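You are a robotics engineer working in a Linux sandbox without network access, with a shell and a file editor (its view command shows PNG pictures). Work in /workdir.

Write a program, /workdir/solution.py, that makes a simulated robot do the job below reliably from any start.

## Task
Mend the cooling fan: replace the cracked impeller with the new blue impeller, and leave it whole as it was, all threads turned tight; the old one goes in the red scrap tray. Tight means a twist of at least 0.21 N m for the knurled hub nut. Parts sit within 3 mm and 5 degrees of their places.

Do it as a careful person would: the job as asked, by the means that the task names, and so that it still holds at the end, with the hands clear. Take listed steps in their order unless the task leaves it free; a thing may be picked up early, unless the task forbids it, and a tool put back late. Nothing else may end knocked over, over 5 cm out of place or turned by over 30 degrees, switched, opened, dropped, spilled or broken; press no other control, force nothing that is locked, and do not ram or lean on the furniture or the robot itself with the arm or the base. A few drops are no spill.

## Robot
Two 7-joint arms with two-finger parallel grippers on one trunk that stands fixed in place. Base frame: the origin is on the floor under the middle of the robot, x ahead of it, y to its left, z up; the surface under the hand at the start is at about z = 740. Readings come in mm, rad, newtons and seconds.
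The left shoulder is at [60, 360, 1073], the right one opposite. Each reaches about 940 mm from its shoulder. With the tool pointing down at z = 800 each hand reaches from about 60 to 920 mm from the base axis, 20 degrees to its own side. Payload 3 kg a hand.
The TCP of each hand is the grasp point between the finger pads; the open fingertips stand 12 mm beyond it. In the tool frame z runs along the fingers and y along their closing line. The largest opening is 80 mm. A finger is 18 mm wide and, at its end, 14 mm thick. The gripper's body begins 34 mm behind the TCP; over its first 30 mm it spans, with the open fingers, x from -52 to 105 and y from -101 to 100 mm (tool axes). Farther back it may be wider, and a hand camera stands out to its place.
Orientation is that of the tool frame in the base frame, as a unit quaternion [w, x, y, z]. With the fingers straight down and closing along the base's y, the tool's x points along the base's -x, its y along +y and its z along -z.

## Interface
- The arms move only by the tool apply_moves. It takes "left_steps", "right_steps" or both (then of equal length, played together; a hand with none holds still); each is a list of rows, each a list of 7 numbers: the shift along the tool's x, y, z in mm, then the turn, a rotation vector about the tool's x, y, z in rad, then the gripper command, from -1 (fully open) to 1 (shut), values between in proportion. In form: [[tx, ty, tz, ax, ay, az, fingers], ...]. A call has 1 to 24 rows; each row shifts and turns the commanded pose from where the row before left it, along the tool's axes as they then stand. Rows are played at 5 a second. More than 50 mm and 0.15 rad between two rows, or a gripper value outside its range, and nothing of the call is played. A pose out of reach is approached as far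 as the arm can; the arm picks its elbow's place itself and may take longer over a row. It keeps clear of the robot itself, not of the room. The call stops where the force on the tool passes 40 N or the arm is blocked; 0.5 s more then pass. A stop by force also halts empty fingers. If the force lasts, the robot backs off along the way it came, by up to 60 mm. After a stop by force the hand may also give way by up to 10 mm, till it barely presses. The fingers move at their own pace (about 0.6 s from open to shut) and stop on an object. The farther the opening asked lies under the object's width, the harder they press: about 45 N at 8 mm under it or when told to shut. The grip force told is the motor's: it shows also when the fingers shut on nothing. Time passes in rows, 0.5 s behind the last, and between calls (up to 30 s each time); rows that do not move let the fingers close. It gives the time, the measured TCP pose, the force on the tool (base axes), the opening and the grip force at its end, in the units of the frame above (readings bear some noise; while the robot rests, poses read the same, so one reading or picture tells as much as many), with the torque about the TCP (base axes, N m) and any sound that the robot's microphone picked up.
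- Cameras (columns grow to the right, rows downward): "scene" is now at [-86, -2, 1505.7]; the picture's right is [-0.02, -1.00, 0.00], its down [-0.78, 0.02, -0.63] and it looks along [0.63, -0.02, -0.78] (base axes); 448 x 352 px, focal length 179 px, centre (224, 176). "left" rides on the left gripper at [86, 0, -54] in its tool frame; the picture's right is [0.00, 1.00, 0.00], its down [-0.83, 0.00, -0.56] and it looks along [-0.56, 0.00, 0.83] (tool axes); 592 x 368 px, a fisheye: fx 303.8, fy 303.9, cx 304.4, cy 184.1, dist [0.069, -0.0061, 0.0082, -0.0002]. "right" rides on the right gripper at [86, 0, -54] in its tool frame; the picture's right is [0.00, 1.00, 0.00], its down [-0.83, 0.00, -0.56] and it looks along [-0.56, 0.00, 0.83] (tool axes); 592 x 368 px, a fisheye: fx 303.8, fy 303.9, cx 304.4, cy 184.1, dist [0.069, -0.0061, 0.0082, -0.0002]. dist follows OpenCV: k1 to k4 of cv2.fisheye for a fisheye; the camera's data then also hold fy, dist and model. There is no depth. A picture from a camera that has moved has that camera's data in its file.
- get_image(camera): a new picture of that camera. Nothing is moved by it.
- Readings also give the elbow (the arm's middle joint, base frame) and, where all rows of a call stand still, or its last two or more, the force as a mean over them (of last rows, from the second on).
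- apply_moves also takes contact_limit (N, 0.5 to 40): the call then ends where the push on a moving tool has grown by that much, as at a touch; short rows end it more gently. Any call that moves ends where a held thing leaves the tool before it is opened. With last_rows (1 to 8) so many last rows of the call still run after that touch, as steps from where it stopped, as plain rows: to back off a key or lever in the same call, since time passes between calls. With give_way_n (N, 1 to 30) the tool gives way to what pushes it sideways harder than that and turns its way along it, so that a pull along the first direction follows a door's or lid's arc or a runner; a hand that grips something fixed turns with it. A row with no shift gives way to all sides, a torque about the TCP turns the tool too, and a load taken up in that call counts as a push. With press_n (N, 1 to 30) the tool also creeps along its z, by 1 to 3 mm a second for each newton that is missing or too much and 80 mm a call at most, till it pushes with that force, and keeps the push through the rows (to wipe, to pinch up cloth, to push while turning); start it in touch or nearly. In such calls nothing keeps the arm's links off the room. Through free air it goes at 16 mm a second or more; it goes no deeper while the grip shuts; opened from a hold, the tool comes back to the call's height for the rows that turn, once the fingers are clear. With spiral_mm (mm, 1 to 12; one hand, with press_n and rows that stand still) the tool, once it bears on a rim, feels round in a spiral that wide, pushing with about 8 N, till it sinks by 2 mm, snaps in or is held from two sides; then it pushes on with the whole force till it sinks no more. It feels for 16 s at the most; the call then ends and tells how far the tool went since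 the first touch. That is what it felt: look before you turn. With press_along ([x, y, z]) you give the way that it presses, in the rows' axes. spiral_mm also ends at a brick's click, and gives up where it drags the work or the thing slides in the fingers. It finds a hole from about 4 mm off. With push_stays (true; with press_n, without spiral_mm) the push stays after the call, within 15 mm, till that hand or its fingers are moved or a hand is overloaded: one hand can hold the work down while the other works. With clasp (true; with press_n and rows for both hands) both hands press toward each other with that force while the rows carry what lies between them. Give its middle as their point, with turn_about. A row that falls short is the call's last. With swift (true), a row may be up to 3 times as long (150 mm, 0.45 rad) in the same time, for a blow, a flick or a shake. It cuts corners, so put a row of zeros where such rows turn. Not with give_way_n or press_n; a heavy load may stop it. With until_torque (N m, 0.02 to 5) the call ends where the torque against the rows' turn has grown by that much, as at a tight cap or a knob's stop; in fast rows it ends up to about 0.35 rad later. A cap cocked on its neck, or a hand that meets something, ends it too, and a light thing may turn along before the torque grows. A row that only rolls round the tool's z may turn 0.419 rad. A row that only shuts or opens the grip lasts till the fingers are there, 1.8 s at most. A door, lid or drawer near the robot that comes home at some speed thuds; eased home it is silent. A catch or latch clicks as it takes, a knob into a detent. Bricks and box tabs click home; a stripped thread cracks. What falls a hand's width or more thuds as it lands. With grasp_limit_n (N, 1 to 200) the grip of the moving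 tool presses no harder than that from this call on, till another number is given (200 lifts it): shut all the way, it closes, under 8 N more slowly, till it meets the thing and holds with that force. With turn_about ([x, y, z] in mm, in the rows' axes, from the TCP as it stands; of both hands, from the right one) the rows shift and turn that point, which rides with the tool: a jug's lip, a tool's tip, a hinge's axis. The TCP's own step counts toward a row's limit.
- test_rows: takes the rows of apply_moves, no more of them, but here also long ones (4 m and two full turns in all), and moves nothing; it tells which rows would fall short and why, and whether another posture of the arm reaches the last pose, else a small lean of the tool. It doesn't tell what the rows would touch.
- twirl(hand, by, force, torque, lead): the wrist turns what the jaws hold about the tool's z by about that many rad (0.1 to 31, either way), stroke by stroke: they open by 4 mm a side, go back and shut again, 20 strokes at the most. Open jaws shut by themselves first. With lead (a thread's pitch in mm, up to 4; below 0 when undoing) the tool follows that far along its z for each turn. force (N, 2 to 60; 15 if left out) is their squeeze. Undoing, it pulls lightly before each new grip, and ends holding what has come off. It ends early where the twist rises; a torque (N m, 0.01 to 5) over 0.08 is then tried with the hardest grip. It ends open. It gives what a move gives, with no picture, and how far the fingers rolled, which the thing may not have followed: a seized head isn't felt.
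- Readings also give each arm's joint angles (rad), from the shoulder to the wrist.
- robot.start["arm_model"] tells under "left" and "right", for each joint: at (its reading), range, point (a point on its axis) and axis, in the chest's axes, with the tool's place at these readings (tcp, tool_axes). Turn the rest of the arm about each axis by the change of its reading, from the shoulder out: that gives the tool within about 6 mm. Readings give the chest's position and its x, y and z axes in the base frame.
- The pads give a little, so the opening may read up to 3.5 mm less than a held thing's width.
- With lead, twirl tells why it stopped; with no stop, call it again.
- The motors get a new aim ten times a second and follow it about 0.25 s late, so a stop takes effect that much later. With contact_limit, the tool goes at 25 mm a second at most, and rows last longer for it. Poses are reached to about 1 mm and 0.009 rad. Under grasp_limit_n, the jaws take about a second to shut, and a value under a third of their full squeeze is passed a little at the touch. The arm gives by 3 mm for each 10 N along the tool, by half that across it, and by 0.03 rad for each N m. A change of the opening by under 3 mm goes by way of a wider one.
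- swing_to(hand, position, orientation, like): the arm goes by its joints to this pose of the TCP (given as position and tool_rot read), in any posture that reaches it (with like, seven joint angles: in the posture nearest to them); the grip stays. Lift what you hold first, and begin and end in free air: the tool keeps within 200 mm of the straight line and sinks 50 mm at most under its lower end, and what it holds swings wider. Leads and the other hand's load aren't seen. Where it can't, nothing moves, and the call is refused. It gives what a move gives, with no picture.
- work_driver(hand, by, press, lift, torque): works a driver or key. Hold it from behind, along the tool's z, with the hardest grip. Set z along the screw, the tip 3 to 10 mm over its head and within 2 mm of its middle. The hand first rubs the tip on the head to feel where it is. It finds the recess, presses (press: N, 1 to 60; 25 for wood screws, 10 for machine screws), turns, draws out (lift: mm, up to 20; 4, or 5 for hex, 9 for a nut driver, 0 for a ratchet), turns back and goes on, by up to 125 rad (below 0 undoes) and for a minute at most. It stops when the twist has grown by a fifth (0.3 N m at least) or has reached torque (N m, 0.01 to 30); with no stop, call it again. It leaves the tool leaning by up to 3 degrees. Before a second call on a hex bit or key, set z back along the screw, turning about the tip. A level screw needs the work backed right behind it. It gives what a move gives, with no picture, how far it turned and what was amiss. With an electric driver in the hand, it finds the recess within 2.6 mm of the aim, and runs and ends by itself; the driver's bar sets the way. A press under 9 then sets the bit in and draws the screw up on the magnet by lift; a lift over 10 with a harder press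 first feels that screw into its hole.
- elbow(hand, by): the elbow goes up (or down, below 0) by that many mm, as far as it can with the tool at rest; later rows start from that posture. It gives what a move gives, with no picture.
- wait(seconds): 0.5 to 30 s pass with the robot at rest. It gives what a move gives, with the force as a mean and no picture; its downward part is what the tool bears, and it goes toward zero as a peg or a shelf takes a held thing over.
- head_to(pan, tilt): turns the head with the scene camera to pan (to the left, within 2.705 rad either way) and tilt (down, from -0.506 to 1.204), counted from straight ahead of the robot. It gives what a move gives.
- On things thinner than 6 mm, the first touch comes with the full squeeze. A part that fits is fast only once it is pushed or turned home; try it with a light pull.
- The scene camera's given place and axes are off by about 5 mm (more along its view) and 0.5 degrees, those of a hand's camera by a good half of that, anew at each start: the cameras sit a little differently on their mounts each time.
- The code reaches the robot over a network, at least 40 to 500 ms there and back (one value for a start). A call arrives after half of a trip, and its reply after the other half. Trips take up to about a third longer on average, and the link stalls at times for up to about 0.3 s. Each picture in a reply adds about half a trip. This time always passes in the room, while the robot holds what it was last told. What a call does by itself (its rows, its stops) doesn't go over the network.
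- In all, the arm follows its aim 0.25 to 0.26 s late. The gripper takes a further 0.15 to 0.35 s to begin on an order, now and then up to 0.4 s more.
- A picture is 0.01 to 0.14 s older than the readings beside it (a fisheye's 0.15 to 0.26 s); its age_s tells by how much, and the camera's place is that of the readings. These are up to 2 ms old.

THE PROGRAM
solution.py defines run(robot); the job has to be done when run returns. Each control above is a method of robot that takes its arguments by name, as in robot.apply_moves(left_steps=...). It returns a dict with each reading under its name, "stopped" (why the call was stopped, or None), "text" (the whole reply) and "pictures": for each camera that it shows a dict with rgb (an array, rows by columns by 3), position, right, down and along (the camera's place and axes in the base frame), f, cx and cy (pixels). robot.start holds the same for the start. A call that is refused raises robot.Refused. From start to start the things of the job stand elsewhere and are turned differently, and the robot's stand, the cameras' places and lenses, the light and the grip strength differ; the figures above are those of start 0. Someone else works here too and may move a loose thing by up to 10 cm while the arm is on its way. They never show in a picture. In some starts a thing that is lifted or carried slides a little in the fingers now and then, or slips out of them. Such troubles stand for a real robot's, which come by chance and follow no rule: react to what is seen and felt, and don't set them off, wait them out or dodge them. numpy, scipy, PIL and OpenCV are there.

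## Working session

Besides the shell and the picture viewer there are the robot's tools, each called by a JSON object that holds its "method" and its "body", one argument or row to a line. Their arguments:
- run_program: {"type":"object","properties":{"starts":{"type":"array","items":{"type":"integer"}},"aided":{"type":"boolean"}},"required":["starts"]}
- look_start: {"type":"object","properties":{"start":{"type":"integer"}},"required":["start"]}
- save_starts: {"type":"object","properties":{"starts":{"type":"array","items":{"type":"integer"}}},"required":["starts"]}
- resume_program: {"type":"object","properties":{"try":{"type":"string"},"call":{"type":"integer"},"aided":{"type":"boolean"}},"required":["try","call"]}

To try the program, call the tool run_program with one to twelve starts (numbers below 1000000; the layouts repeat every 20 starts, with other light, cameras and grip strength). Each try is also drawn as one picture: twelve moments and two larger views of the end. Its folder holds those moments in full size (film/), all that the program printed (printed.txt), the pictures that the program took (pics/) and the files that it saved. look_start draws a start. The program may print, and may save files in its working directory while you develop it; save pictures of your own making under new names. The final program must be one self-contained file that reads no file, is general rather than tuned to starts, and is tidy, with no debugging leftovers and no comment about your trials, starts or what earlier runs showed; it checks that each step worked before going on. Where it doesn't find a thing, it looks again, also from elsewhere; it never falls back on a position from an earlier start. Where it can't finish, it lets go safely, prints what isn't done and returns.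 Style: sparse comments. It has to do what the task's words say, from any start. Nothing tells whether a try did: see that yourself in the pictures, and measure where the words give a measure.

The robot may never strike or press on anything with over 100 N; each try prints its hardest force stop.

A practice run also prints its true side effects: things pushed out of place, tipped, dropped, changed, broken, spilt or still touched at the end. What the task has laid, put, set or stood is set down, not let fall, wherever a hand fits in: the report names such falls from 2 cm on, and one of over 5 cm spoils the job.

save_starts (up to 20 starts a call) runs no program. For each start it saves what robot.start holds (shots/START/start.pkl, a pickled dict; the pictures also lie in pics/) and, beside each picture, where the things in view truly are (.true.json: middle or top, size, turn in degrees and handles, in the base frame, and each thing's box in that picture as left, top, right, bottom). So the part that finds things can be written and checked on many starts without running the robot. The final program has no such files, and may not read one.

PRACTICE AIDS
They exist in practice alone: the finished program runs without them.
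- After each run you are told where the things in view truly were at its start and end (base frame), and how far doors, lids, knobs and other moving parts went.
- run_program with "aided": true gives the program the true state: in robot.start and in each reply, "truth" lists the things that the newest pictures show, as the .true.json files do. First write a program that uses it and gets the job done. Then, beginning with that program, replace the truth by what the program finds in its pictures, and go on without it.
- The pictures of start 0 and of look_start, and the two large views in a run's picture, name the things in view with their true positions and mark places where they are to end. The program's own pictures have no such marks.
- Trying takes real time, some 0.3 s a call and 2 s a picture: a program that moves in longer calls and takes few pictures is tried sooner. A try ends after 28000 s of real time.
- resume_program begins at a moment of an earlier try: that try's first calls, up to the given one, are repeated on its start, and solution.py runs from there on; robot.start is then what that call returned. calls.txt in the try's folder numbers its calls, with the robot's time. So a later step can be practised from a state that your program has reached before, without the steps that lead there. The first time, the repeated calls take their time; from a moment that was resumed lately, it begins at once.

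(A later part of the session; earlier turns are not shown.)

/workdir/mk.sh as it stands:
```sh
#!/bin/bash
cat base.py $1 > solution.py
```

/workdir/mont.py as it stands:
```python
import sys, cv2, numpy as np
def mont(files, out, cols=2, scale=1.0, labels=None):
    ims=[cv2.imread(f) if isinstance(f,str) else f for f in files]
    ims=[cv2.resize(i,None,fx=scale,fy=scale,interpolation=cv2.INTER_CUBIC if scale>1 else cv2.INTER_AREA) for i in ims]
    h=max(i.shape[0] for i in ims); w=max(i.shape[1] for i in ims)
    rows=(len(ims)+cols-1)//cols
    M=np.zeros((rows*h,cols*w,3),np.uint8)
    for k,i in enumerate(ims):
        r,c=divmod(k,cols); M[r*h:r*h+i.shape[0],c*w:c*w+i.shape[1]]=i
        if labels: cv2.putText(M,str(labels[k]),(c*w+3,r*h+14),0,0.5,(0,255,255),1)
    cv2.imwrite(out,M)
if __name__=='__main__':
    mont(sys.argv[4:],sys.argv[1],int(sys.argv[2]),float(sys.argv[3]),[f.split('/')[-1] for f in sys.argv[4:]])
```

```bash
cd /workdir; cat > base.py <<'E'
import numpy as np, cv2
from scipy.spatial.transform import Rotation as Rot
Z = np.array([0, 0, 1.0])
def quat_to_mat(q):
    return Rot.from_quat([q[1], q[2], q[3], q[0]]).as_matrix()
DOWN = np.diag([-1.0, 1.0, -1.0])
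def Rz(a): return Rot.from_rotvec([0, 0, a]).as_matrix()
def down(yaw=0.0, pitch=0.0):
    return Rz(yaw) @ Rot.from_rotvec([0, pitch, 0]).as_matrix() @ DOWN
def wrap(a, period=2*np.pi): return (a + period/2) % period - period/2

class Arm:
    def __init__(s, robot, name):
        s.r = robot; s.n = name; s.g = -1.0; s.side = 1 if name == 'left' else -1
        s.note(robot.start); s.sync()
        if robot.start[name + '_grip_force'] > 5: s.g = 1.0
        else: s.g = 1 - s.width / 40
    def note(s, d):
        s.last = d
        s.p = np.array(d[s.n + '_position'], float); s.R = quat_to_mat(d[s.n + '_tool_rot'])
        s.width = d[s.n + '_grip_width']; s.f = np.array(d[s.n + '_wrist_force']); s.t = np.array(d[s.n + '_ft_torque'])
        s.q = d[s.n + '_joint angles']
        return d
    def sync(s):
        s.cp = s.p.copy(); s.cR = s.R.copy()
        yaw = np.arctan2(-s.R[0, 1], s.R[1, 1])
        rough = np.arctan2(s.p[1] - 360 * s.side, s.p[0] - 60) + s.side * s.q[6]
        s.yaw = rough + wrap(yaw - rough); s.pitch = np.arcsin(s.R[2, 0])
    def rows(s, p, yaw, pitch, g, step=45.0, turn=0.14):
        n = max(1, int(np.ceil(max(np.linalg.norm(p - s.cp) / step, np.hypot(yaw - s.yaw, pitch - s.pitch) / turn))))
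        out = []; Rc = s.cR
        for i in range(1, n + 1):
            Rn = down(s.yaw + (yaw - s.yaw) * i / n, s.pitch + (pitch - s.pitch) * i / n)
            out.append([*(Rc.T @ (p - s.cp) / n), *Rot.from_matrix(Rc.T @ Rn).as_rotvec(), g]); Rc = Rn
        return [[float(v) for v in r] for r in out]
    def play(s, rows, **k):
        for i in range(0, len(rows), 24):
            d = s.note(s.r.apply_moves(**{s.n + '_steps': rows[i:i + 24]}, **k))
            if d['stopped'] or 'out of reach' in d['text']: s.sync(); snd(d); break
        return d
    def go(s, p, yaw=None, pitch=None, g=None, step=45.0, turn=0.13, **k):
        if g is not None: s.g = g
        yaw = s.yaw if yaw is None else yaw; pitch = s.pitch if pitch is None else pitch
        p = np.array(p, float)
        rows = s.rows(p, yaw, pitch, s.g, step, turn)
        s.cp, s.yaw, s.pitch, s.cR = p, yaw, pitch, down(yaw, pitch)
        return s.play(rows, **k)
    def grip(s, g, n=1, **k):
        s.g = g
        return s.play([[0, 0, 0, 0, 0, 0, g]] * n, **k)
    def pic(s):
        return s.r.get_image(camera=s.n)['pictures'][s.n]
    def show(s, tag=''):
        print(tag, s.n[0], 't', s.last['time'], 'p', s.p.round(1), 'e', (s.p - s.cp).round(1), 'yaw', round(np.degrees(s.yaw),1), 'q7', s.q[6], 'w', s.width, 'gf', s.last[s.n+'_grip_force'], 'F', s.f, 'T', s.t)
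def truth(d):
    return {t['name']: t for t in d['truth']}
def pt(robot, cam='scene', names=('fan housing', 'finger guard', 'knurled hub nut', 'cracked impeller', 'blue impeller')):
    d = robot.get_image(camera=cam)
    print('     ', '; '.join(f"{t['name'].split()[-1] if 'imp' not in t['name'] else t['name'].split()[0]} {[int(v) for v in t['centre']]} {t['yaw']:.0f} t{t['tilt']}" for t in d['truth'] if 'centre' in t and t['name'] in names))
    return truth(d)
def snd(d):
    x = [l[:230] for l in d['text'].split('\n') if not l.startswith(('left_', 'right_', 'chest', 'head', 'time', 'left joints', 'right joints'))]
    if x: print('   ##', x)
E
cat > e9.py <<'E'
def run(robot):
    L = Arm(robot, 'left'); R = Arm(robot, 'right'); R.g = 1; R.show()
    fan = np.array([476, -5, 0.])
    R.go(R.p + 30 * Z, 0, 0); R.show()
    R.go([400, -170, 860]); R.go([400, -170, 770])
    d = R.go([400, -170, 745], contact_limit=3, step=3); R.show(); R.pic()
    R.grip(0); R.go([400, -170, 850]); R.pic()
    R.go(fan + 850 * Z, g=-0.6); R.show(); R.pic()
    R.go(fan + 805 * Z); d = R.go(fan + 770 * Z, contact_limit=3, step=3); R.show('touch')
    R.go(R.p + 3 * Z); R.grip(1); R.show(); R.pic()
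    for i in range(5):
        d = R.go(R.cp + 2 * Z); R.show('up'); snd(d)
    pt(robot)
    d = R.go(R.cp + 60 * Z, step=10); R.show('up'); snd(d); pt(robot); R.pic()
E
./mk.sh e9.py
```

```text
(no output)
```

{"method": "resume_program", "body": {
  "try": "010_start0",
  "call": 60,
  "aided": true
}}

```text
start 0: the program ran to its end; ended at 280 s after 25 calls; force stops 0; side effects: fr cracked is still touched; picture: runs/012_start0/film.png
truly, at the start (base frame, mm): fan housing middle [479.0, 3.0, 770.0], turned -108.0 degrees; blue impeller middle [591.0, 336.0, 756.0], turned -85.0 degrees; knurled hub nut middle [479.0, 3.0, 795.0], turned -108.0 degrees; finger guard middle [479.0, 3.0, 808.0], turned -108.0 degrees; cracked impeller middle [479.0, 3.0, 772.0], turned -108.0 degrees; red scrap tray top [592.0, -272.0, 744.0], turned -99.0 degrees; red scrap tray middle [592.0, -272.0, 754.0], turned -99.0 degrees; leaflet middle [851.0, 12.0, 873.0], turned -80.0 degrees
truly, at the end (base frame, mm): fan housing middle [476.0, -6.0, 770.0], turned -89.0 degrees; blue impeller middle [591.0, 336.0, 756.0], turned -85.0 degrees; knurled hub nut middle [400.0, -170.0, 747.0], turned 75.0 degrees; finger guard middle [417.0, 209.0, 758.0], turned -13.0 degrees; cracked impeller middle [476.0, -7.0, 843.0], turned -89.0 degrees; red scrap tray top [592.0, -272.0, 744.0], turned -99.0 degrees; red scrap tray middle [592.0, -272.0, 754.0], turned -99.0 degrees; leaflet middle [851.0, 12.0, 873.0], turned -80.0 degrees
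 r t 246.2 p [476.   -4.3 844.6] e [0. 0. 0.] yaw 266.2 q7 -3.365 w 26.6 gf 43.5 F [-0.5  0.8 -0.2] T [ 0.06  0.   -0.01]
 r t 255.0 p [475.7  -5.5 874. ] e [-0.3 -1.2 -0.6] yaw 0.0 q7 0.791 w 26.6 gf 43.5 F [-0.5 -0.1 -0.6] T [ 0.   -0.04  0.02]
   ## ["stopped in row 7 (right hand): the force on the tool changed by as much as was asked; the commanded pose now lies on the row's line, as far along as the tool got"]
 r t 260.0 p [ 400.5 -170.4  754.2] e [0. 0. 0.] yaw 0.6 q7 0.689 w 26.6 gf 43.6 F [ 0.7 -0.8 -0.5] T [ 0.    0.   -0.01]
 r t 265.4 p [477.1  -5.9 849. ] e [ 1.1 -0.9 -1. ] yaw 0.6 q7 0.826 w 64.6 gf 0.1 F [-0.9 -0.1 -0.2] T [-0.02 -0.02  0.  ]
   ## ["stopped in row 8 (right hand): the force on the tool changed by as much as was asked; the commanded pose now lies on the row's line, as far along as the tool got"]
touch r t 269.0 p [477.4  -6.1 787.1] e [0. 0. 0.] yaw 0.5 q7 0.878 w 64.7 gf 0.1 F [0.2 0.2 1.2] T [0.   0.02 0.01]
 r t 271.8 p [476.4  -6.  790.1] e [-1.   0.1  0. ] yaw 0.5 q7 0.878 w 51.5 gf 44.8 F [ 0.   0.1 -0.2] T [ 0.   -0.02  0.  ]
up r t 273.0 p [477.   -6.2 792.2] e [-0.4 -0.1  0.1] yaw 0.5 q7 0.876 w 51.5 gf 44.6 F [-0.6  0.3 -0.2] T [ 0.    0.01 -0.01]
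up r t 274.0 p [476.9  -6.3 794. ] e [-0.5 -0.2 -0.1] yaw 0.5 q7 0.874 w 51.5 gf 45.1 F [ 0.   0.1 -0.6] T [ 0.04 -0.01  0.01]
up r t 274.9 p [476.9  -6.3 796.2] e [-0.5 -0.2  0.1] yaw 0.5 q7 0.873 w 51.5 gf 44.5 F [ 0.4 -0.6 -0.2] T [ 0.    0.   -0.02]
up r t 275.8 p [476.7  -6.1 798.4] e [-0.7  0.   0.3] yaw 0.5 q7 0.871 w 51.5 gf 45.0 F [ 0.2  0.5 -0.9] T [ 0.02  0.02 -0.02]
up r t 276.7 p [477.1  -6.2 800.5] e [-0.3 -0.1  0.4] yaw 0.5 q7 0.869 w 51.5 gf 45.3 F [-0.1 -0.1 -0.6] T [ 0.02 -0.01  0.  ]
      housing [476, -6, 770] -89 t0; blue [591, 336, 756] -85 t0; nut [400, -170, 747] 75 t0; guard [417, 209, 758] -13 t0; cracked [477, -6, 782] -89 t0
up r t 279.0 p [475.8  -7.  861.3] e [-1.6 -0.9  1.2] yaw 0.5 q7 0.819 w 51.5 gf 44.7 F [-1.  -0.7  0. ] T [ 0.03  0.01 -0.01]
      housing [476, -6, 770] -89 t0; blue [591, 336, 756] -85 t0; nut [400, -170, 747] 75 t0; guard [417, 209, 758] -13 t0; cracked [476, -7, 843] -89 t0
```

```bash
cd /workdir; tail -1 runs/012_start0/calls.txt; python3 mont.py v/a.png 3 1.0 $(ls runs/012_start0/pics/*_right.png | tail -5)
cat > e10.py <<'E'
def run(robot):
    L = Arm(robot, 'left'); R = Arm(robot, 'right'); R.g = 1; R.show()
    fan = np.array([476, -6, 0.])
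    R.go([592, -272, 860]); R.go([592, -272, 800])
    d = R.go([592, -272, 760], contact_limit=3, step=3); R.show(); R.pic()
    R.grip(-0.7); R.go([592, -272, 880]); R.pic(); pt(robot)
    R.go([450, -400, 950])
    L.go([591, 336, 850], 0, 0, g=-0.8); L.pic()
    L.go(fan + 900 * Z); L.pic()
    L.go(fan + 850 * Z); L.pic()
    L.go(fan + [-30, 0, 830]); L.pic()
    L.go(fan + [50, 0, 850], 0, 0.6); L.pic()
    L.go(fan + 900 * Z, 0, 0);
    L.go([591, 336, 850]); L.go([591, 336, 790]); L.go([591, 336, 760], contact_limit=3, step=3); L.show('touch')
    L.go(L.p + 2 * Z); L.grip(1); L.show(); L.pic(); pt(robot)
    L.go([591, 336, 860]); L.pic(); L.show()
    L.go(fan + 860 * Z); L.pic(); L.show(); pt(robot)
E
./mk.sh e10.py
```

```text
85 279.6 s get_image
```

{"method": "resume_program", "body": {
  "try": "012_start0",
  "call": 85,
  "aided": true
}}

```text
start 0: the program ran to its end; ended at 318 s after 32 calls; force stops 0; side effects: fr impeller is still touched; picture: runs/013_start0/film.png
truly, at the start (base frame, mm): fan housing middle [479.0, 3.0, 770.0], turned -108.0 degrees; blue impeller middle [591.0, 336.0, 756.0], turned -85.0 degrees; knurled hub nut middle [479.0, 3.0, 795.0], turned -108.0 degrees; finger guard middle [479.0, 3.0, 808.0], turned -108.0 degrees; cracked impeller middle [479.0, 3.0, 772.0], turned -108.0 degrees; red scrap tray top [592.0, -272.0, 744.0], turned -99.0 degrees; red scrap tray middle [592.0, -272.0, 754.0], turned -99.0 degrees; leaflet middle [851.0, 12.0, 873.0], turned -80.0 degrees
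truly, at the end (base frame, mm): fan housing middle [476.0, -6.0, 770.0], turned -89.0 degrees; blue impeller middle [478.0, -6.0, 839.0], turned -80.0 degrees; knurled hub nut middle [400.0, -170.0, 747.0], turned 75.0 degrees; finger guard middle [417.0, 209.0, 758.0], turned -13.0 degrees; cracked impeller middle [593.0, -272.0, 760.0], turned -89.0 degrees; red scrap tray top [593.0, -272.0, 744.0], turned -99.0 degrees; red scrap tray middle [593.0, -272.0, 754.0], turned -99.0 degrees; leaflet middle [851.0, 12.0, 873.0], turned -80.0 degrees
 r t 279.6 p [475.9  -6.8 861.2] e [0. 0. 0.] yaw 0.3 q7 0.819 w 51.4 gf 44.4 F [ 0.5 -0.2 -0.9] T [-0.04  0.01  0.02]
   ## ["stopped in row 9 (right hand): the force on the tool changed by as much as was asked; the commanded pose now lies on the row's line, as far along as the tool got"]
 r t 285.4 p [ 593.8 -271.7  778.2] e [0. 0. 0.] yaw 0.2 q7 0.257 w 51.4 gf 44.5 F [-0.6  0.1 -0.1] T [-0.07  0.03  0.02]
      housing [476, -6, 770] -89 t0; blue [591, 336, 756] -85 t0; nut [400, -170, 747] 75 t0; guard [417, 209, 758] -13 t0; cracked [593, -272, 760] -89 t0
   ## ["stopped in row 8 (left hand): the force on the tool changed by as much as was asked; the commanded pose now lies on the row's line, as far along as the tool got"]
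touch l t 309.9 p [591.8 335.8 771.3] e [0. 0. 0.] yaw -0.2 q7 0.005 w 72.2 gf 0.0 F [0.3 0.5 0.3] T [0.03 0.03 0.03]
 l t 312.4 p [591.  335.6 773.2] e [-0.8 -0.2 -0.1] yaw -0.2 q7 0.017 w 50.7 gf 44.8 F [-0.6 -0.1  0.2] T [0.01 0.   0.  ]
      housing [476, -6, 770] -89 t0; blue [591, 336, 756] -84 t0; nut [400, -170, 747] 75 t0; guard [417, 209, 758] -13 t0; cracked [593, -272, 760] -89 t0
 l t 314.4 p [591.7 336.7 859.7] e [ 0.7  0.7 -0.3] yaw -0.2 q7 0.028 w 50.7 gf 43.0 F [-0.3 -0.1  0.2] T [ 0.04 -0.04  0.02]
 l t 317.4 p [477.9  -6.  856.8] e [ 1.9  0.  -3.2] yaw -0.2 q7 0.773 w 50.7 gf 43.4 F [ 0.4  0.3 -1.2] T [ 0.04 -0.05 -0.02]
      housing [476, -6, 770] -89 t0; blue [478, -6, 839] -80 t0; nut [400, -170, 747] 75 t0; guard [417, 209, 758] -13 t0; cracked [593, -272, 760] -89 t0
```

```bash
cd /workdir; tail -1 runs/013_start0/calls.txt; python3 mont.py v/a.png 3 1.0 $(ls runs/012_start0/pics/*_right.png | tail -3) $(ls runs/013_start0/pics/*_right.png | tail -1) $(ls runs/013_start0/pics/*_left.png | tail -8)
```

```text
117 317.9 s get_image
```

View /workdir/v/a.png

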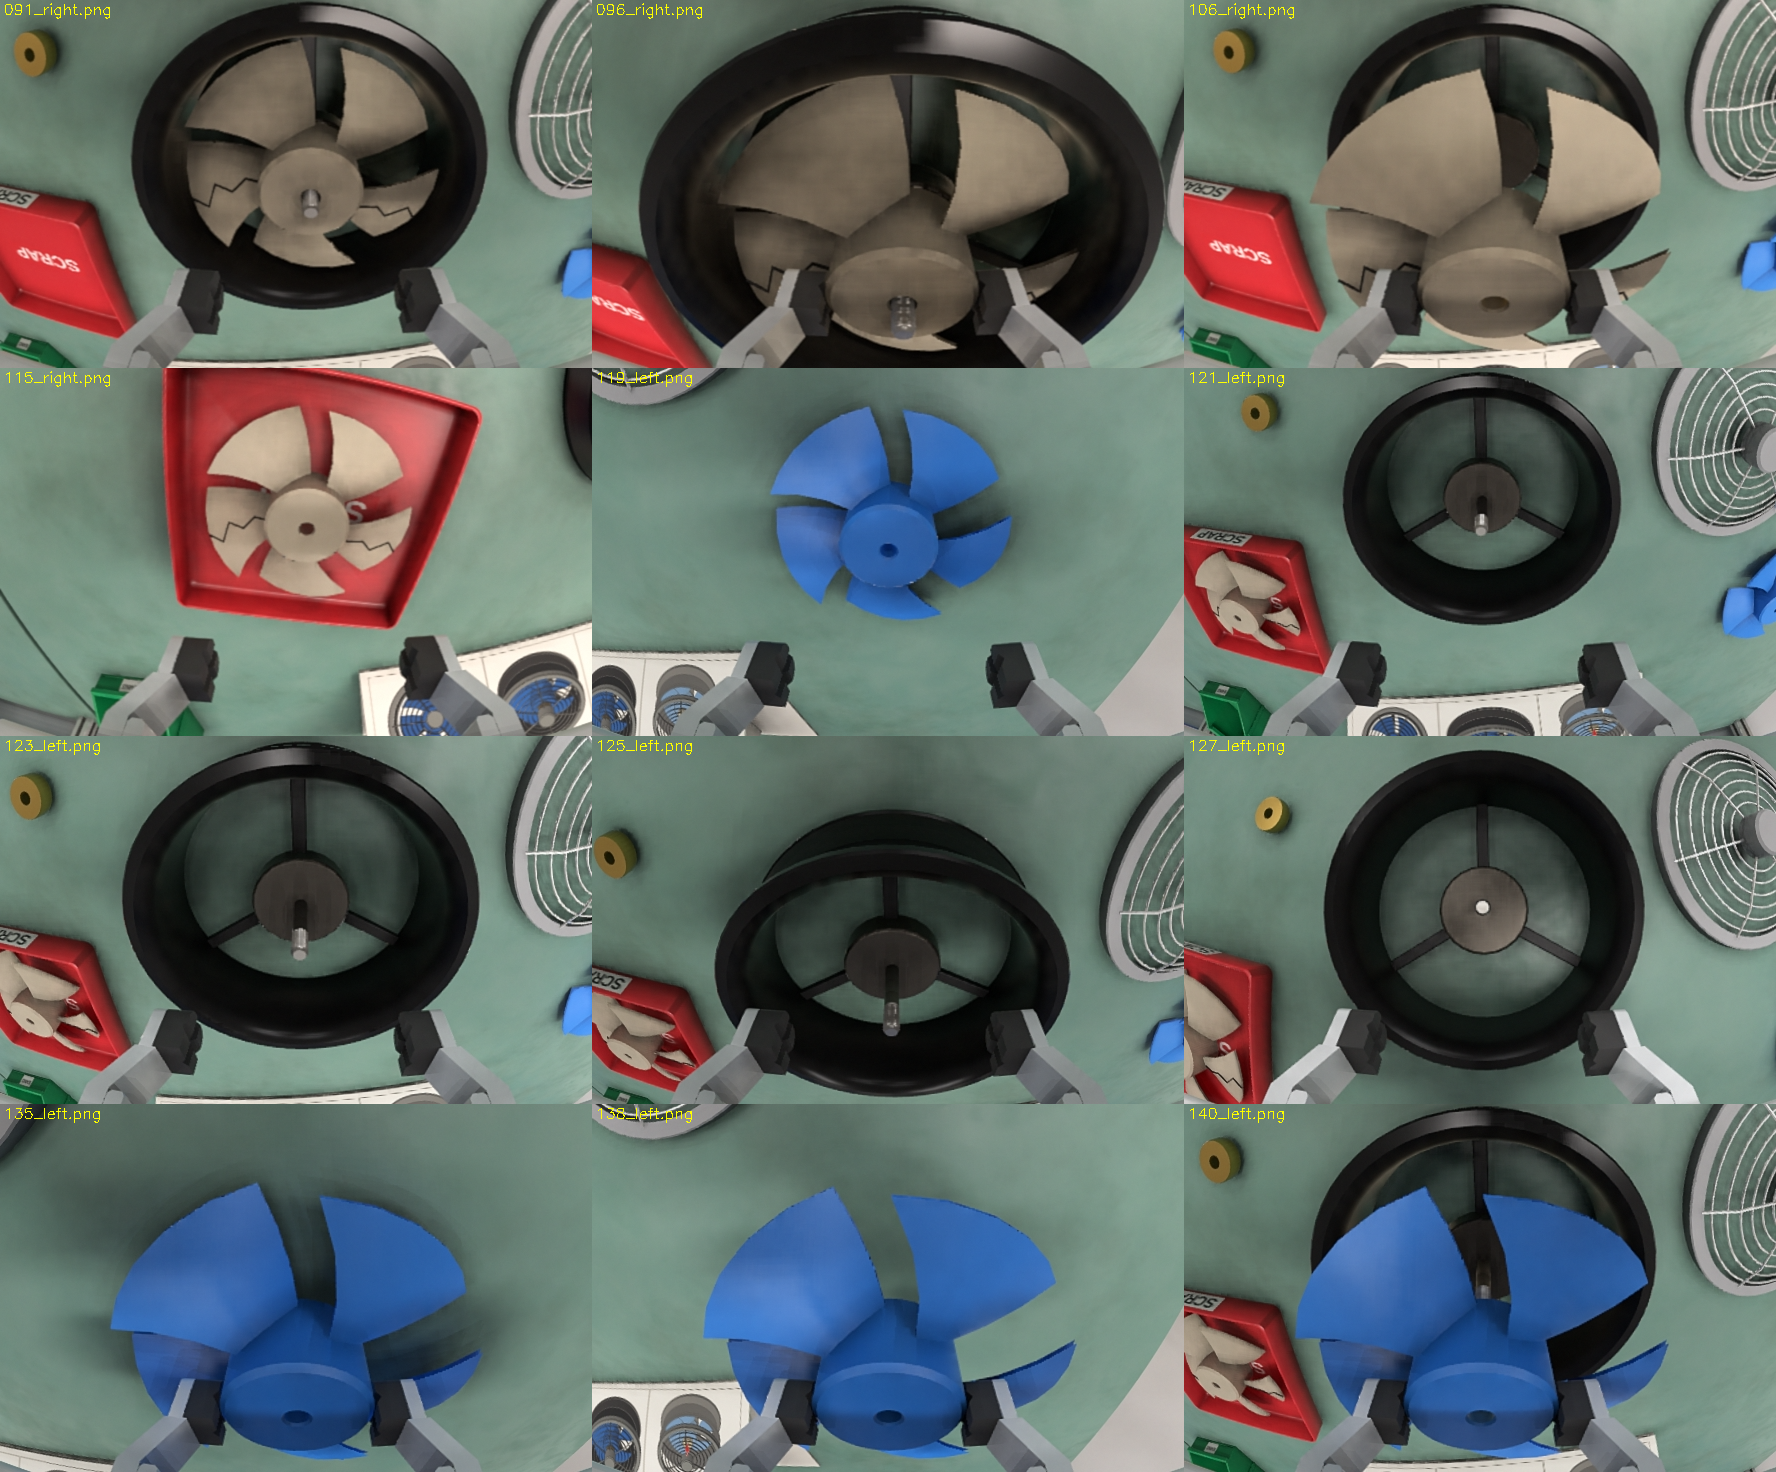

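```bash
cd /workdir; cat >> base.py <<'E'
def settle(A, p, tol=0.4, n=4):
    p = np.array(p, float)
    for i in range(n):
        e = p - A.p
        if np.abs(e[:2]).max() < tol: break
        A.go(A.cp + e)
E
cat > e11.py <<'E'
def run(robot):
    L = Arm(robot, 'left'); R = Arm(robot, 'right'); L.g = 1; L.show()
    fan = np.array([476, -6, 0.])
    for off in ([3, 0, 0], [0, 2, 0], [-1.2, 0, 0], [0, 0, 0]):
        L.go(fan + off + 840 * Z, 0, 0); settle(L, fan + off + 840 * Z); L.show(str(off))
        d = L.go(L.cp - 20 * Z, contact_limit=3, step=2); L.show('down'); snd(d); pt(robot)
        if off != [0, 0, 0]: L.go(L.cp + (840 - L.p[2]) * Z, step=5)
    d = L.go(L.cp - 40 * Z, contact_limit=5, step=3); L.show('down'); snd(d); pt(robot); L.pic()
    L.grip(-0.7); L.go(L.cp + 60 * Z); L.pic(); T = pt(robot)
    fan = np.array([*T['fan housing']['centre'][:2], 0])
    L.go([420, 300, 950])
    R.go([400, -170, 850], 0, 0, g=0); R.go([400, -170, 770]); settle(R, [400, -170, 770])
    R.go([400, -170, 745], contact_limit=3, step=2); R.show('table')
    R.go(R.p + 2 * Z); R.grip(1); R.show(); R.pic()
    R.go([400, -170, 840]); R.go(fan + 840 * Z); R.pic(); R.go(fan + 822 * Z); settle(R, fan + 822 * Z); R.show(); R.pic(); pt(robot)
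    d = R.go(R.cp - 20 * Z, contact_limit=3, step=2); R.show('down'); snd(d); pt(robot); R.pic()
E
./mk.sh e11.py
```

```text
(no output)
```

{"method": "resume_program", "body": {
  "try": "013_start0",
  "call": 117,
  "aided": true
}}

```text
start 0: the program ran to its end; ended at 377 s after 56 calls; force stops 0; side effects: fr nut is still touched; picture: runs/014_start0/film.png
truly, at the start (base frame, mm): fan housing middle [479.0, 3.0, 770.0], turned -108.0 degrees; blue impeller middle [591.0, 336.0, 756.0], turned -85.0 degrees; knurled hub nut middle [479.0, 3.0, 795.0], turned -108.0 degrees; finger guard middle [479.0, 3.0, 808.0], turned -108.0 degrees; cracked impeller middle [479.0, 3.0, 772.0], turned -108.0 degrees; red scrap tray top [592.0, -272.0, 744.0], turned -99.0 degrees; red scrap tray middle [592.0, -272.0, 754.0], turned -99.0 degrees; leaflet middle [851.0, 12.0, 873.0], turned -80.0 degrees
truly, at the end (base frame, mm): fan housing middle [476.0, -7.0, 770.0], turned -89.0 degrees; blue impeller middle [476.0, -7.0, 772.0], turned -84.0 degrees; knurled hub nut middle [477.0, -9.0, 806.0], turned 74.0 degrees; finger guard middle [417.0, 209.0, 758.0], turned -13.0 degrees; cracked impeller middle [593.0, -272.0, 760.0], turned -89.0 degrees; red scrap tray top [593.0, -272.0, 744.0], turned -99.0 degrees; red scrap tray middle [593.0, -272.0, 754.0], turned -99.0 degrees; leaflet middle [851.0, 12.0, 873.0], turned -80.0 degrees
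l t 341.0 p [475.7  -5.7 839.5] e [-0.5  0.8  0.3] yaw 0.0 q7 0.777 w 50.7 gf 45.2 F [-0.2 -0.6 -0.8] T [ 0.01 -0.04 -0.03]
down l t 343.7 p [475.2  -6.6 819.8] e [-1.  -0.1  0.6] yaw 0.0 q7 0.787 w 50.7 gf 44.7 F [ 0.7  0.9 -1.8] T [ 0.05 -0.03 -0.03]
      housing [476, -7, 770] -89 t0; blue [476, -7, 803] -84 t1; nut [400, -170, 747] 75 t0; guard [417, 209, 758] -13 t0; cracked [593, -272, 760] -89 t0
   ## ["stopped in row 12 (left hand): the force on the tool changed by as much as was asked; the commanded pose now lies on the row's line, as far along as the tool got"]
down l t 347.3 p [475.3  -6.7 789.5] e [0. 0. 0.] yaw -0.1 q7 0.796 w 50.7 gf 44.8 F [ 0.6  0.4 -0.2] T [0.01 0.   0.  ]
   ## ["stopped in row 12 (left hand): the force on the tool changed by as much as was asked; the commanded pose now lies on the row's line, as far along as the tool got"]
      housing [476, -7, 770] -89 t0; blue [476, -7, 772] -84 t1; nut [400, -170, 747] 75 t0; guard [417, 209, 758] -13 t0; cracked [593, -272, 760] -89 t0
      housing [476, -7, 770] -89 t0; blue [476, -7, 772] -84 t0; nut [400, -170, 747] 75 t0; guard [417, 209, 758] -13 t0; cracked [593, -272, 760] -89 t0
   ## ["stopped in row 12 (right hand): the force on the tool changed by as much as was asked; the commanded pose now lies on the row's line, as far along as the tool got"]
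table r t 363.4 p [ 400.3 -170.2  752.5] e [0. 0. 0.] yaw -0.2 q7 0.831 w 40.2 gf 0.1 F [0.1 0.2 0.4] T [0.   0.01 0.  ]
 r t 365.6 p [ 399.3 -169.4  754. ] e [-1.   0.8 -0.5] yaw -0.2 q7 0.833 w 26.6 gf 44.7 F [-0.8  0.7  0.4] T [-0.03 -0.01  0.03]
 r t 373.7 p [476.2  -8.  821. ] e [-1.5  0.4 -1.3] yaw -0.2 q7 0.925 w 26.6 gf 44.6 F [0.2 0.9 0.3] T [-0.05  0.02  0.01]
      housing [476, -7, 770] -89 t0; blue [476, -7, 772] -84 t0; nut [477, -8, 814] 74 t1; guard [417, 209, 758] -13 t0; cracked [593, -272, 760] -89 t0
   ## ["stopped in row 6 (right hand): the force on the tool changed by as much as was asked; the commanded pose now lies on the row's line, as far along as the tool got"]
down r t 376.3 p [476.   -8.5 812.9] e [0. 0. 0.] yaw -0.2 q7 0.932 w 26.6 gf 44.6 F [-0.1  0.2  0.5] T [0.04 0.02 0.01]
   ## ["stopped in row 6 (right hand): the force on the tool changed by as much as was asked; the commanded pose now lies on the row's line, as far along as the tool got"]
      housing [476, -7, 770] -89 t0; blue [476, -7, 772] -84 t0; nut [477, -9, 806] 74 t1; guard [417, 209, 758] -13 t0; cracked [593, -272, 760] -89 t0
```

```bash
cd /workdir; tail -1 runs/014_start0/calls.txt; grep -v 'stopped in row' runs/014_start0/printed.txt | cut -c1-170
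```

```text
173 376.9 s get_image
 l t 317.9 p [477.9  -6.1 856.3] e [0. 0. 0.] yaw -0.2 q7 0.775 w 50.7 gf 44.7 F [-0.1  0.6 -0.4] T [ 0.01 -0.02 -0.03]
[3, 0, 0] l t 320.8 p [479.1  -5.9 840. ] e [-0.3 -0.9  1.1] yaw 0.0 q7 0.785 w 50.7 gf 44.6 F [ 0.   0.7 -0.6] T [-0.03 -0.03  0.03]
down l t 322.6 p [479.1  -5.6 832.6] e [0. 0. 0.] yaw 0.3 q7 0.789 w 50.7 gf 44.8 F [ 0.1  0.1 -1.4] T [ 0.    0.02 -0.02]
      housing [476, -6, 770] -89 t0; blue [479, -6, 815] -84 t1; nut [400, -170, 747] 75 t0; guard [417, 209, 758] -13 t0; cracked [593, -272, 760] -89 t0
[0, 2, 0] l t 325.9 p [476.2  -3.8 839.9] e [-0.6 -1.   0. ] yaw 0.0 q7 0.782 w 50.7 gf 44.8 F [ 0.7  0.6 -0.4] T [-0.02  0.01  0.01]
down l t 327.8 p [476.5  -3.2 832.8] e [0. 0. 0.] yaw -0.0 q7 0.782 w 50.7 gf 44.5 F [ 0.1  1.3 -0.3] T [-0.02 -0.01 -0.02]
      housing [476, -6, 770] -89 t0; blue [477, -3, 815] -84 t0; nut [400, -170, 747] 75 t0; guard [417, 209, 758] -13 t0; cracked [593, -272, 760] -89 t0
[-1.2, 0, 0] l t 333.9 p [474.9  -6.7 840.2] e [-0.4 -0.4 -0.4] yaw 0.0 q7 0.787 w 50.7 gf 44.8 F [ 0.2 -0.1 -0.7] T [0.05 0.   0.01]
down l t 335.9 p [475.5  -6.3 830.9] e [0. 0. 0.] yaw -0.1 q7 0.789 w 50.7 gf 45.2 F [ 0.3  0.5 -0.4] T [ 0.   -0.02 -0.01]
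      housing [476, -6, 770] -89 t0; blue [476, -6, 813] -84 t0; nut [400, -170, 747] 75 t0; guard [417, 209, 758] -13 t0; cracked [593, -272, 760] -89 t0
[0, 0, 0] l t 341.0 p [475.7  -5.7 839.5] e [-0.5  0.8  0.3] yaw 0.0 q7 0.777 w 50.7 gf 45.2 F [-0.2 -0.6 -0.8] T [ 0.01 -0.04 -0.03]
down l t 343.7 p [475.2  -6.6 819.8] e [-1.  -0.1  0.6] yaw 0.0 q7 0.787 w 50.7 gf 44.7 F [ 0.7  0.9 -1.8] T [ 0.05 -0.03 -0.03]
      housing [476, -7, 770] -89 t0; blue [476, -7, 803] -84 t1; nut [400, -170, 747] 75 t0; guard [417, 209, 758] -13 t0; cracked [593, -272, 760] -89 t0
down l t 347.3 p [475.3  -6.7 789.5] e [0. 0. 0.] yaw -0.1 q7 0.796 w 50.7 gf 44.8 F [ 0.6  0.4 -0.2] T [0.01 0.   0.  ]
      housing [476, -7, 770] -89 t0; blue [476, -7, 772] -84 t1; nut [400, -170, 747] 75 t0; guard [417, 209, 758] -13 t0; cracked [593, -272, 760] -89 t0
      housing [476, -7, 770] -89 t0; blue [476, -7, 772] -84 t0; nut [400, -170, 747] 75 t0; guard [417, 209, 758] -13 t0; cracked [593, -272, 760] -89 t0
table r t 363.4 p [ 400.3 -170.2  752.5] e [0. 0. 0.] yaw -0.2 q7 0.831 w 40.2 gf 0.1 F [0.1 0.2 0.4] T [0.   0.01 0.  ]
 r t 365.6 p [ 399.3 -169.4  754. ] e [-1.   0.8 -0.5] yaw -0.2 q7 0.833 w 26.6 gf 44.7 F [-0.8  0.7  0.4] T [-0.03 -0.01  0.03]
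 r t 373.7 p [476.2  -8.  821. ] e [-1.5  0.4 -1.3] yaw -0.2 q7 0.925 w 26.6 gf 44.6 F [0.2 0.9 0.3] T [-0.05  0.02  0.01]
      housing [476, -7, 770] -89 t0; blue [476, -7, 772] -84 t0; nut [477, -8, 814] 74 t1; guard [417, 209, 758] -13 t0; cracked [593, -272, 760] -89 t0
down r t 376.3 p [476.   -8.5 812.9] e [0. 0. 0.] yaw -0.2 q7 0.932 w 26.6 gf 44.6 F [-0.1  0.2  0.5] T [0.04 0.02 0.01]
      housing [476, -7, 770] -89 t0; blue [476, -7, 772] -84 t0; nut [477, -9, 806] 74 t1; guard [417, 209, 758] -13 t0; cracked [593, -272, 760] -89 t0
```

```bash
cd /workdir; cat > e12.py <<'E'
def run(robot):
    L = Arm(robot, 'left'); R = Arm(robot, 'right'); R.g = 1; R.show()
    d = R.play([[0, 0, 0, 0, 0, 0, 1]] * 2, press_n=4, spiral_mm=3); R.sync(); R.show('spiral'); snd(d); pt(robot); R.pic()
    d = R.note(robot.twirl(hand='right', by=6, force=15, lead=1.25, torque=0.3)); R.sync(); R.show(); snd(d); pt(robot); R.pic()
    for i in range(4):
        d = R.note(robot.twirl(hand='right', by=31, force=15, lead=1.25, torque=0.3)); R.sync(); R.show(); snd(d); pt(robot); R.pic()
        if d['stopped']: break
E
./mk.sh e12.py
```

```text
(no output)
```

{"method": "resume_program", "body": {
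  "try": "014_start0",
  "call": 173,
  "aided": true
}}

```text
start 0: the program ran to its end; ended at 600 s after 15 calls; force stops 0; side effects: none; picture: runs/015_start0/film.png
truly, at the start (base frame, mm): fan housing middle [479.0, 3.0, 770.0], turned -108.0 degrees; blue impeller middle [591.0, 336.0, 756.0], turned -85.0 degrees; knurled hub nut middle [479.0, 3.0, 795.0], turned -108.0 degrees; finger guard middle [479.0, 3.0, 808.0], turned -108.0 degrees; cracked impeller middle [479.0, 3.0, 772.0], turned -108.0 degrees; red scrap tray top [592.0, -272.0, 744.0], turned -99.0 degrees; red scrap tray middle [592.0, -272.0, 754.0], turned -99.0 degrees; leaflet middle [851.0, 12.0, 873.0], turned -80.0 degrees
truly, at the end (base frame, mm): fan housing middle [514.0, -3.0, 770.0], turned -116.0 degrees; blue impeller middle [514.0, -3.0, 772.0], turned -111.0 degrees; knurled hub nut middle [514.0, -3.0, 795.0], turned 31.0 degrees; finger guard middle [417.0, 209.0, 758.0], turned -13.0 degrees; cracked impeller middle [593.0, -272.0, 760.0], turned -89.0 degrees; red scrap tray top [593.0, -272.0, 744.0], turned -99.0 degrees; red scrap tray middle [593.0, -272.0, 754.0], turned -99.0 degrees; leaflet middle [851.0, 12.0, 873.0], turned -80.0 degrees
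 r t 376.9 p [475.9  -8.6 812.9] e [0. 0. 0.] yaw -0.2 q7 0.932 w 26.2 gf 45.2 F [ 1.   0.3 -0.3] T [ 0.02  0.   -0.01]
spiral r t 394.4 p [477.3  -8.1 809.6] e [0. 0. 0.] yaw 0.8 q7 0.922 w 26.2 gf 44.7 F [-1.7  2.5  3.4] T [-0.01  0.01 -0.03]
   ## ['the right tool went since the first touch: [1.5, -0.2, -2.8]']
      housing [478, -8, 770] -88 t0; blue [478, -8, 772] -83 t0; nut [478, -8, 802] 76 t0; guard [417, 209, 758] -13 t0; cracked [593, -272, 760] -89 t0
 r t 424.9 p [474.2 -13.  808.6] e [0. 0. 0.] yaw 15.5 q7 0.382 w 42.0 gf 0.1 F [ 0.1  0.7 -0.1] T [ 0.01  0.   -0.05]
   ## ['fingers rolled: 6.004', 'strokes: 4']
      housing [474, -13, 770] -92 t0; blue [474, -13, 772] -87 t0; nut [474, -13, 801] 91 t0; guard [417, 209, 758] -13 t0; cracked [593, -272, 760] -89 t0
 r t 492.5 p [472.5 -16.8 805.7] e [0. 0. 0.] yaw -96.7 q7 2.072 w 41.9 gf 0.0 F [0.6 0.1 0.5] T [ 0.03 -0.03 -0.02]
   ## ['fingers rolled: 17.628', 'strokes: 7']
      housing [473, -16, 770] -96 t0; blue [472, -16, 772] -91 t0; nut [473, -16, 798] 159 t0; guard [417, 209, 758] -13 t0; cracked [593, -272, 760] -89 t0
 r t 559.5 p [471.2 -20.9 803.8] e [0. 0. 0.] yaw -97.9 q7 2.077 w 42.1 gf 0.1 F [-0.1  0.6 -0.1] T [-0.02  0.01  0.01]
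   ## ['fingers rolled: 15.708', 'strokes: 6']
      housing [472, -18, 770] -110 t0; blue [471, -18, 772] -105 t0; nut [472, -18, 795] 40 t0; guard [417, 209, 758] -13 t0; cracked [593, -272, 760] -89 t0
 r t 598.9 p [471.1 -20.5 806.8] e [0. 0. 0.] yaw 82.3 q7 -0.635 w 0.2 gf 34.7 F [ 0.8 -1.6  0.6] T [-0.01  0.   -0.01]
   ## ['fingers rolled: 3.142', 'strokes: 2', 'stopped: the grip shut on nothing']
      housing [514, -3, 770] -116 t0; blue [514, -3, 772] -111 t0; nut [514, -3, 795] 31 t0; guard [417, 209, 758] -13 t0; cracked [593, -272, 760] -89 t0
```

```bash
cd /workdir; sed -n '173,178p' runs/015_start0/calls.txt; cat >> base.py <<'E'
def roll(A, ang, per=0.4, dz=0.0, **k):
    n = int(np.ceil(abs(ang) / per))
    d = A.play([[0, 0, dz / n, 0, 0, ang / n, A.g]] * n, **k)
    A.sync()
    return d
E
cat > e13.py <<'E'
def run(robot):
    L = Arm(robot, 'left'); R = Arm(robot, 'right'); R.g = 1; R.show()
    R.grip(0.1); R.go(R.p, np.radians(215), 0, turn=0.14); R.show()
    for i in range(11):
        R.grip(1, grasp_limit_n=25); R.show('shut')
        d = roll(R, 1.5 * np.pi, press_n=6, until_torque=0.12, **({'give_way_n': 2} if i < 4 else {})); R.show('turn'); snd(d); pt(robot)
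        if d['stopped']: break
        R.grip(0.1); R.sync(); roll(R, -1.5 * np.pi); R.show('back')
E
./mk.sh e13.py
```

```text
173 376.9 s get_image
174 394.4 s apply_moves
175 394.6 s get_image
176 394.9 s get_image
177 424.9 s twirl
178 425.2 s get_image
```

{"method": "resume_program", "body": {
  "try": "015_start0",
  "call": 174,
  "aided": true
}}

```text
start 0: the program ran to its end; ended at 440 s after 21 calls; force stops 1, the hardest at 40 N; side effects: fr nut is still touched; picture: runs/016_start0/film.png
truly, at the start (base frame, mm): fan housing middle [479.0, 3.0, 770.0], turned -108.0 degrees; blue impeller middle [591.0, 336.0, 756.0], turned -85.0 degrees; knurled hub nut middle [479.0, 3.0, 795.0], turned -108.0 degrees; finger guard middle [479.0, 3.0, 808.0], turned -108.0 degrees; cracked impeller middle [479.0, 3.0, 772.0], turned -108.0 degrees; red scrap tray top [592.0, -272.0, 744.0], turned -99.0 degrees; red scrap tray middle [592.0, -272.0, 754.0], turned -99.0 degrees; leaflet middle [851.0, 12.0, 873.0], turned -80.0 degrees
truly, at the end (base frame, mm): fan housing middle [479.0, -8.0, 770.0], turned -88.0 degrees; blue impeller middle [479.0, -8.0, 772.0], turned 75.0 degrees; knurled hub nut middle [479.0, -8.0, 799.0], turned -100.0 degrees; finger guard middle [417.0, 209.0, 758.0], turned -13.0 degrees; cracked impeller middle [593.0, -272.0, 760.0], turned -89.0 degrees; red scrap tray top [593.0, -272.0, 744.0], turned -99.0 degrees; red scrap tray middle [593.0, -272.0, 754.0], turned -99.0 degrees; leaflet middle [851.0, 12.0, 873.0], turned -80.0 degrees
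9] e [ 0.4 -1.8 -0.6] yaw 215.0 q7 -2.403 w 27.1 gf 21.9 F [-1.1  0.7  0.1] T [ 0.01  0.03 -0.01]
turn r t 408.7 p [479.1 -10.3 807.7] e [0. 0. 0.] yaw -56.3 q7 1.735 w 26.8 gf 26.3 F [-1.2 -3.1  5.9] T [-0.06  0.02 -0.01]
      housing [479, -9, 770] -88 t0; blue [478, -9, 772] -83 t0; nut [479, -9, 802] 169 t0; guard [417, 209, 758] -13 t0; cracked [593, -272, 760] -89 t0
back r t 413.9 p [478.4  -9.4 805.3] e [0. 0. 0.] yaw 214.6 q7 -2.433 w 35.7 gf 0.2 F [ 0.9  0.8 -1.6] T [0.02 0.03 0.  ]
shut r t 415.8 p [478.3  -9.6 805.2] e [-0.1 -0.2 -0.1] yaw 214.6 q7 -2.428 w 26.7 gf 21.9 F [ 0.5 -0.4 -0.1] T [-0.02  0.    0.02]
turn r t 419.9 p [479.   -9.8 803.8] e [0. 0. 0.] yaw -56.1 q7 1.695 w 26.5 gf 21.9 F [-1.6 -1.1  7. ] T [-0.01  0.04  0.03]
      housing [479, -9, 770] -88 t0; blue [478, -9, 772] -83 t0; nut [479, -9, 801] -101 t0; guard [417, 209, 758] -13 t0; cracked [593, -272, 760] -89 t0
back r t 425.1 p [478.7  -9.7 802.1] e [0. 0. 0.] yaw 214.3 q7 -2.436 w 35.6 gf 0.1 F [-0.9  0.  -0.4] T [ 0.03 -0.03  0.  ]
shut r t 426.8 p [478.7  -9.8 801.9] e [ 0.  -0.1 -0.2] yaw 214.3 q7 -2.433 w 27.0 gf 22.1 F [0.7 0.6 0.5] T [-0.01  0.01 -0.04]
turn r t 430.8 p [479.2  -9.8 800.7] e [0. 0. 0.] yaw -55.8 q7 1.67 w 27.0 gf 21.6 F [-0.2 -2.7  6.2] T [-0.02 -0.1  -0.04]
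      housing [479, -9, 770] -88 t0; blue [479, -10, 772] -82 t0; nut [479, -9, 800] -11 t0; guard [417, 209, 758] -13 t0; cracked [593, -272, 760] -89 t0
back r t 436.0 p [478.7  -9.2 800.2] e [0. 0. 0.] yaw 214.8 q7 -2.464 w 35.7 gf 0.0 F [0.  1.2 5.5] T [-0.07 -0.03  0.  ]
   ## ['stops so far: 1, the hardest at 40 N', 'stopped in row 1 (right hand): the force on the tool passed its limit at 40 N (the readings are from after the stop); the commanded pose is now the measured one']
shut r t 437.1 p [478.7  -9.8 800.4] e [0. 0. 0.] yaw 214.8 q7 -2.466 w 31.0 gf 0.6 F [1.1 0.7 1.1] T [ 0.01 -0.03  0.  ]
   ## ['stops so far: 1, the hardest at 40 N', 'stopped in row 7 (right hand): the torque grew by the amount asked; the commanded pose is now the measured one']
turn r t 439.8 p [479.   -9.3 800.4] e [0. 0. 0.] yaw 77.2 q7 -0.351 w 27.3 gf 23.3 F [-1.1  0.1  1. ] T [ 0.01 -0.02  0.01]
   ## ['stops so far: 1, the hardest at 40 N', 'stopped in row 7 (right hand): the torque grew by the amount asked; the commanded pose is now the measured one']
      housing [479, -8, 770] -88 t0; blue [479, -8, 772] 75 t0; nut [479, -8, 799] -100 t0; guard [417, 209, 758] -13 t0; cracked [593, -272, 760] -89 t0
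```

```bash
cd /workdir; tail -1 runs/016_start0/calls.txt; cut -c1-150 runs/016_start0/printed.txt | sed 's/; guard.*//'
```

```text
195 440.0 s get_image
 r t 394.4 p [477.4  -8.2 809.5] e [0. 0. 0.] yaw 0.8 q7 0.922 w 26.2 gf 45.2 F [-1.5  3.6  3.1] T [ 0.    0.02 -0.01]
 r t 403.2 p [478.   -9.7 808.7] e [ 0.6 -1.5 -0.8] yaw 215.0 q7 -2.405 w 36.6 gf 0.0 F [ 0.2  0.  -1.4] T [ 0.02  0.02 -0.03]
shut r t 404.8 p [477.8 -10.  808.9] e [ 0.4 -1.8 -0.6] yaw 215.0 q7 -2.403 w 27.1 gf 21.9 F [-1.1  0.7  0.1] T [ 0.01  0.03 -0.01]
turn r t 408.7 p [479.1 -10.3 807.7] e [0. 0. 0.] yaw -56.3 q7 1.735 w 26.8 gf 26.3 F [-1.2 -3.1  5.9] T [-0.06  0.02 -0.01]
      housing [479, -9, 770] -88 t0; blue [478, -9, 772] -83 t0; nut [479, -9, 802] 169 t0
back r t 413.9 p [478.4  -9.4 805.3] e [0. 0. 0.] yaw 214.6 q7 -2.433 w 35.7 gf 0.2 F [ 0.9  0.8 -1.6] T [0.02 0.03 0.  ]
shut r t 415.8 p [478.3  -9.6 805.2] e [-0.1 -0.2 -0.1] yaw 214.6 q7 -2.428 w 26.7 gf 21.9 F [ 0.5 -0.4 -0.1] T [-0.02  0.    0.02]
turn r t 419.9 p [479.   -9.8 803.8] e [0. 0. 0.] yaw -56.1 q7 1.695 w 26.5 gf 21.9 F [-1.6 -1.1  7. ] T [-0.01  0.04  0.03]
      housing [479, -9, 770] -88 t0; blue [478, -9, 772] -83 t0; nut [479, -9, 801] -101 t0
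back r t 425.1 p [478.7  -9.7 802.1] e [0. 0. 0.] yaw 214.3 q7 -2.436 w 35.6 gf 0.1 F [-0.9  0.  -0.4] T [ 0.03 -0.03  0.  ]
shut r t 426.8 p [478.7  -9.8 801.9] e [ 0.  -0.1 -0.2] yaw 214.3 q7 -2.433 w 27.0 gf 22.1 F [0.7 0.6 0.5] T [-0.01  0.01 -0.04]
turn r t 430.8 p [479.2  -9.8 800.7] e [0. 0. 0.] yaw -55.8 q7 1.67 w 27.0 gf 21.6 F [-0.2 -2.7  6.2] T [-0.02 -0.1  -0.04]
      housing [479, -9, 770] -88 t0; blue [479, -10, 772] -82 t0; nut [479, -9, 800] -11 t0
back r t 436.0 p [478.7  -9.2 800.2] e [0. 0. 0.] yaw 214.8 q7 -2.464 w 35.7 gf 0.0 F [0.  1.2 5.5] T [-0.07 -0.03  0.  ]
   ## ['stops so far: 1, the hardest at 40 N', 'stopped in row 1 (right hand): the force on the tool passed its limit at 40 N (the readings are from a
shut r t 437.1 p [478.7  -9.8 800.4] e [0. 0. 0.] yaw 214.8 q7 -2.466 w 31.0 gf 0.6 F [1.1 0.7 1.1] T [ 0.01 -0.03  0.  ]
   ## ['stops so far: 1, the hardest at 40 N', 'stopped in row 7 (right hand): the torque grew by the amount asked; the commanded pose is now the meas
turn r t 439.8 p [479.   -9.3 800.4] e [0. 0. 0.] yaw 77.2 q7 -0.351 w 27.3 gf 23.3 F [-1.1  0.1  1. ] T [ 0.01 -0.02  0.01]
   ## ['stops so far: 1, the hardest at 40 N', 'stopped in row 7 (right hand): the torque grew by the amount asked; the commanded pose is now the meas
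      housing [479, -8, 770] -88 t0; blue [479, -8, 772] 75 t0; nut [479, -8, 799] -100 t0
```

```bash
cd /workdir; cat > e13.py <<'E'
def run(robot):
    L = Arm(robot, 'left'); R = Arm(robot, 'right'); R.g = 1; R.show()
    c = R.p.copy(); c[2] = 805
    R.grip(0.0); R.go(c, np.radians(215), 0, turn=0.14); R.show()
    for i in range(11):
        R.grip(1, grasp_limit_n=25); R.sync()
        d = roll(R, 1.5 * np.pi, per=0.3, press_n=6, until_torque=0.12, give_way_n=2); R.show('turn'); pt(robot)
        c[:2] = R.p[:2]
        if d['stopped']: break
        R.grip(0.0); R.sync(); roll(R, -1.5 * np.pi); R.go(c, np.radians(215), 0); R.show('back')
E
./mk.sh e13.py
```

```text
(no output)
```

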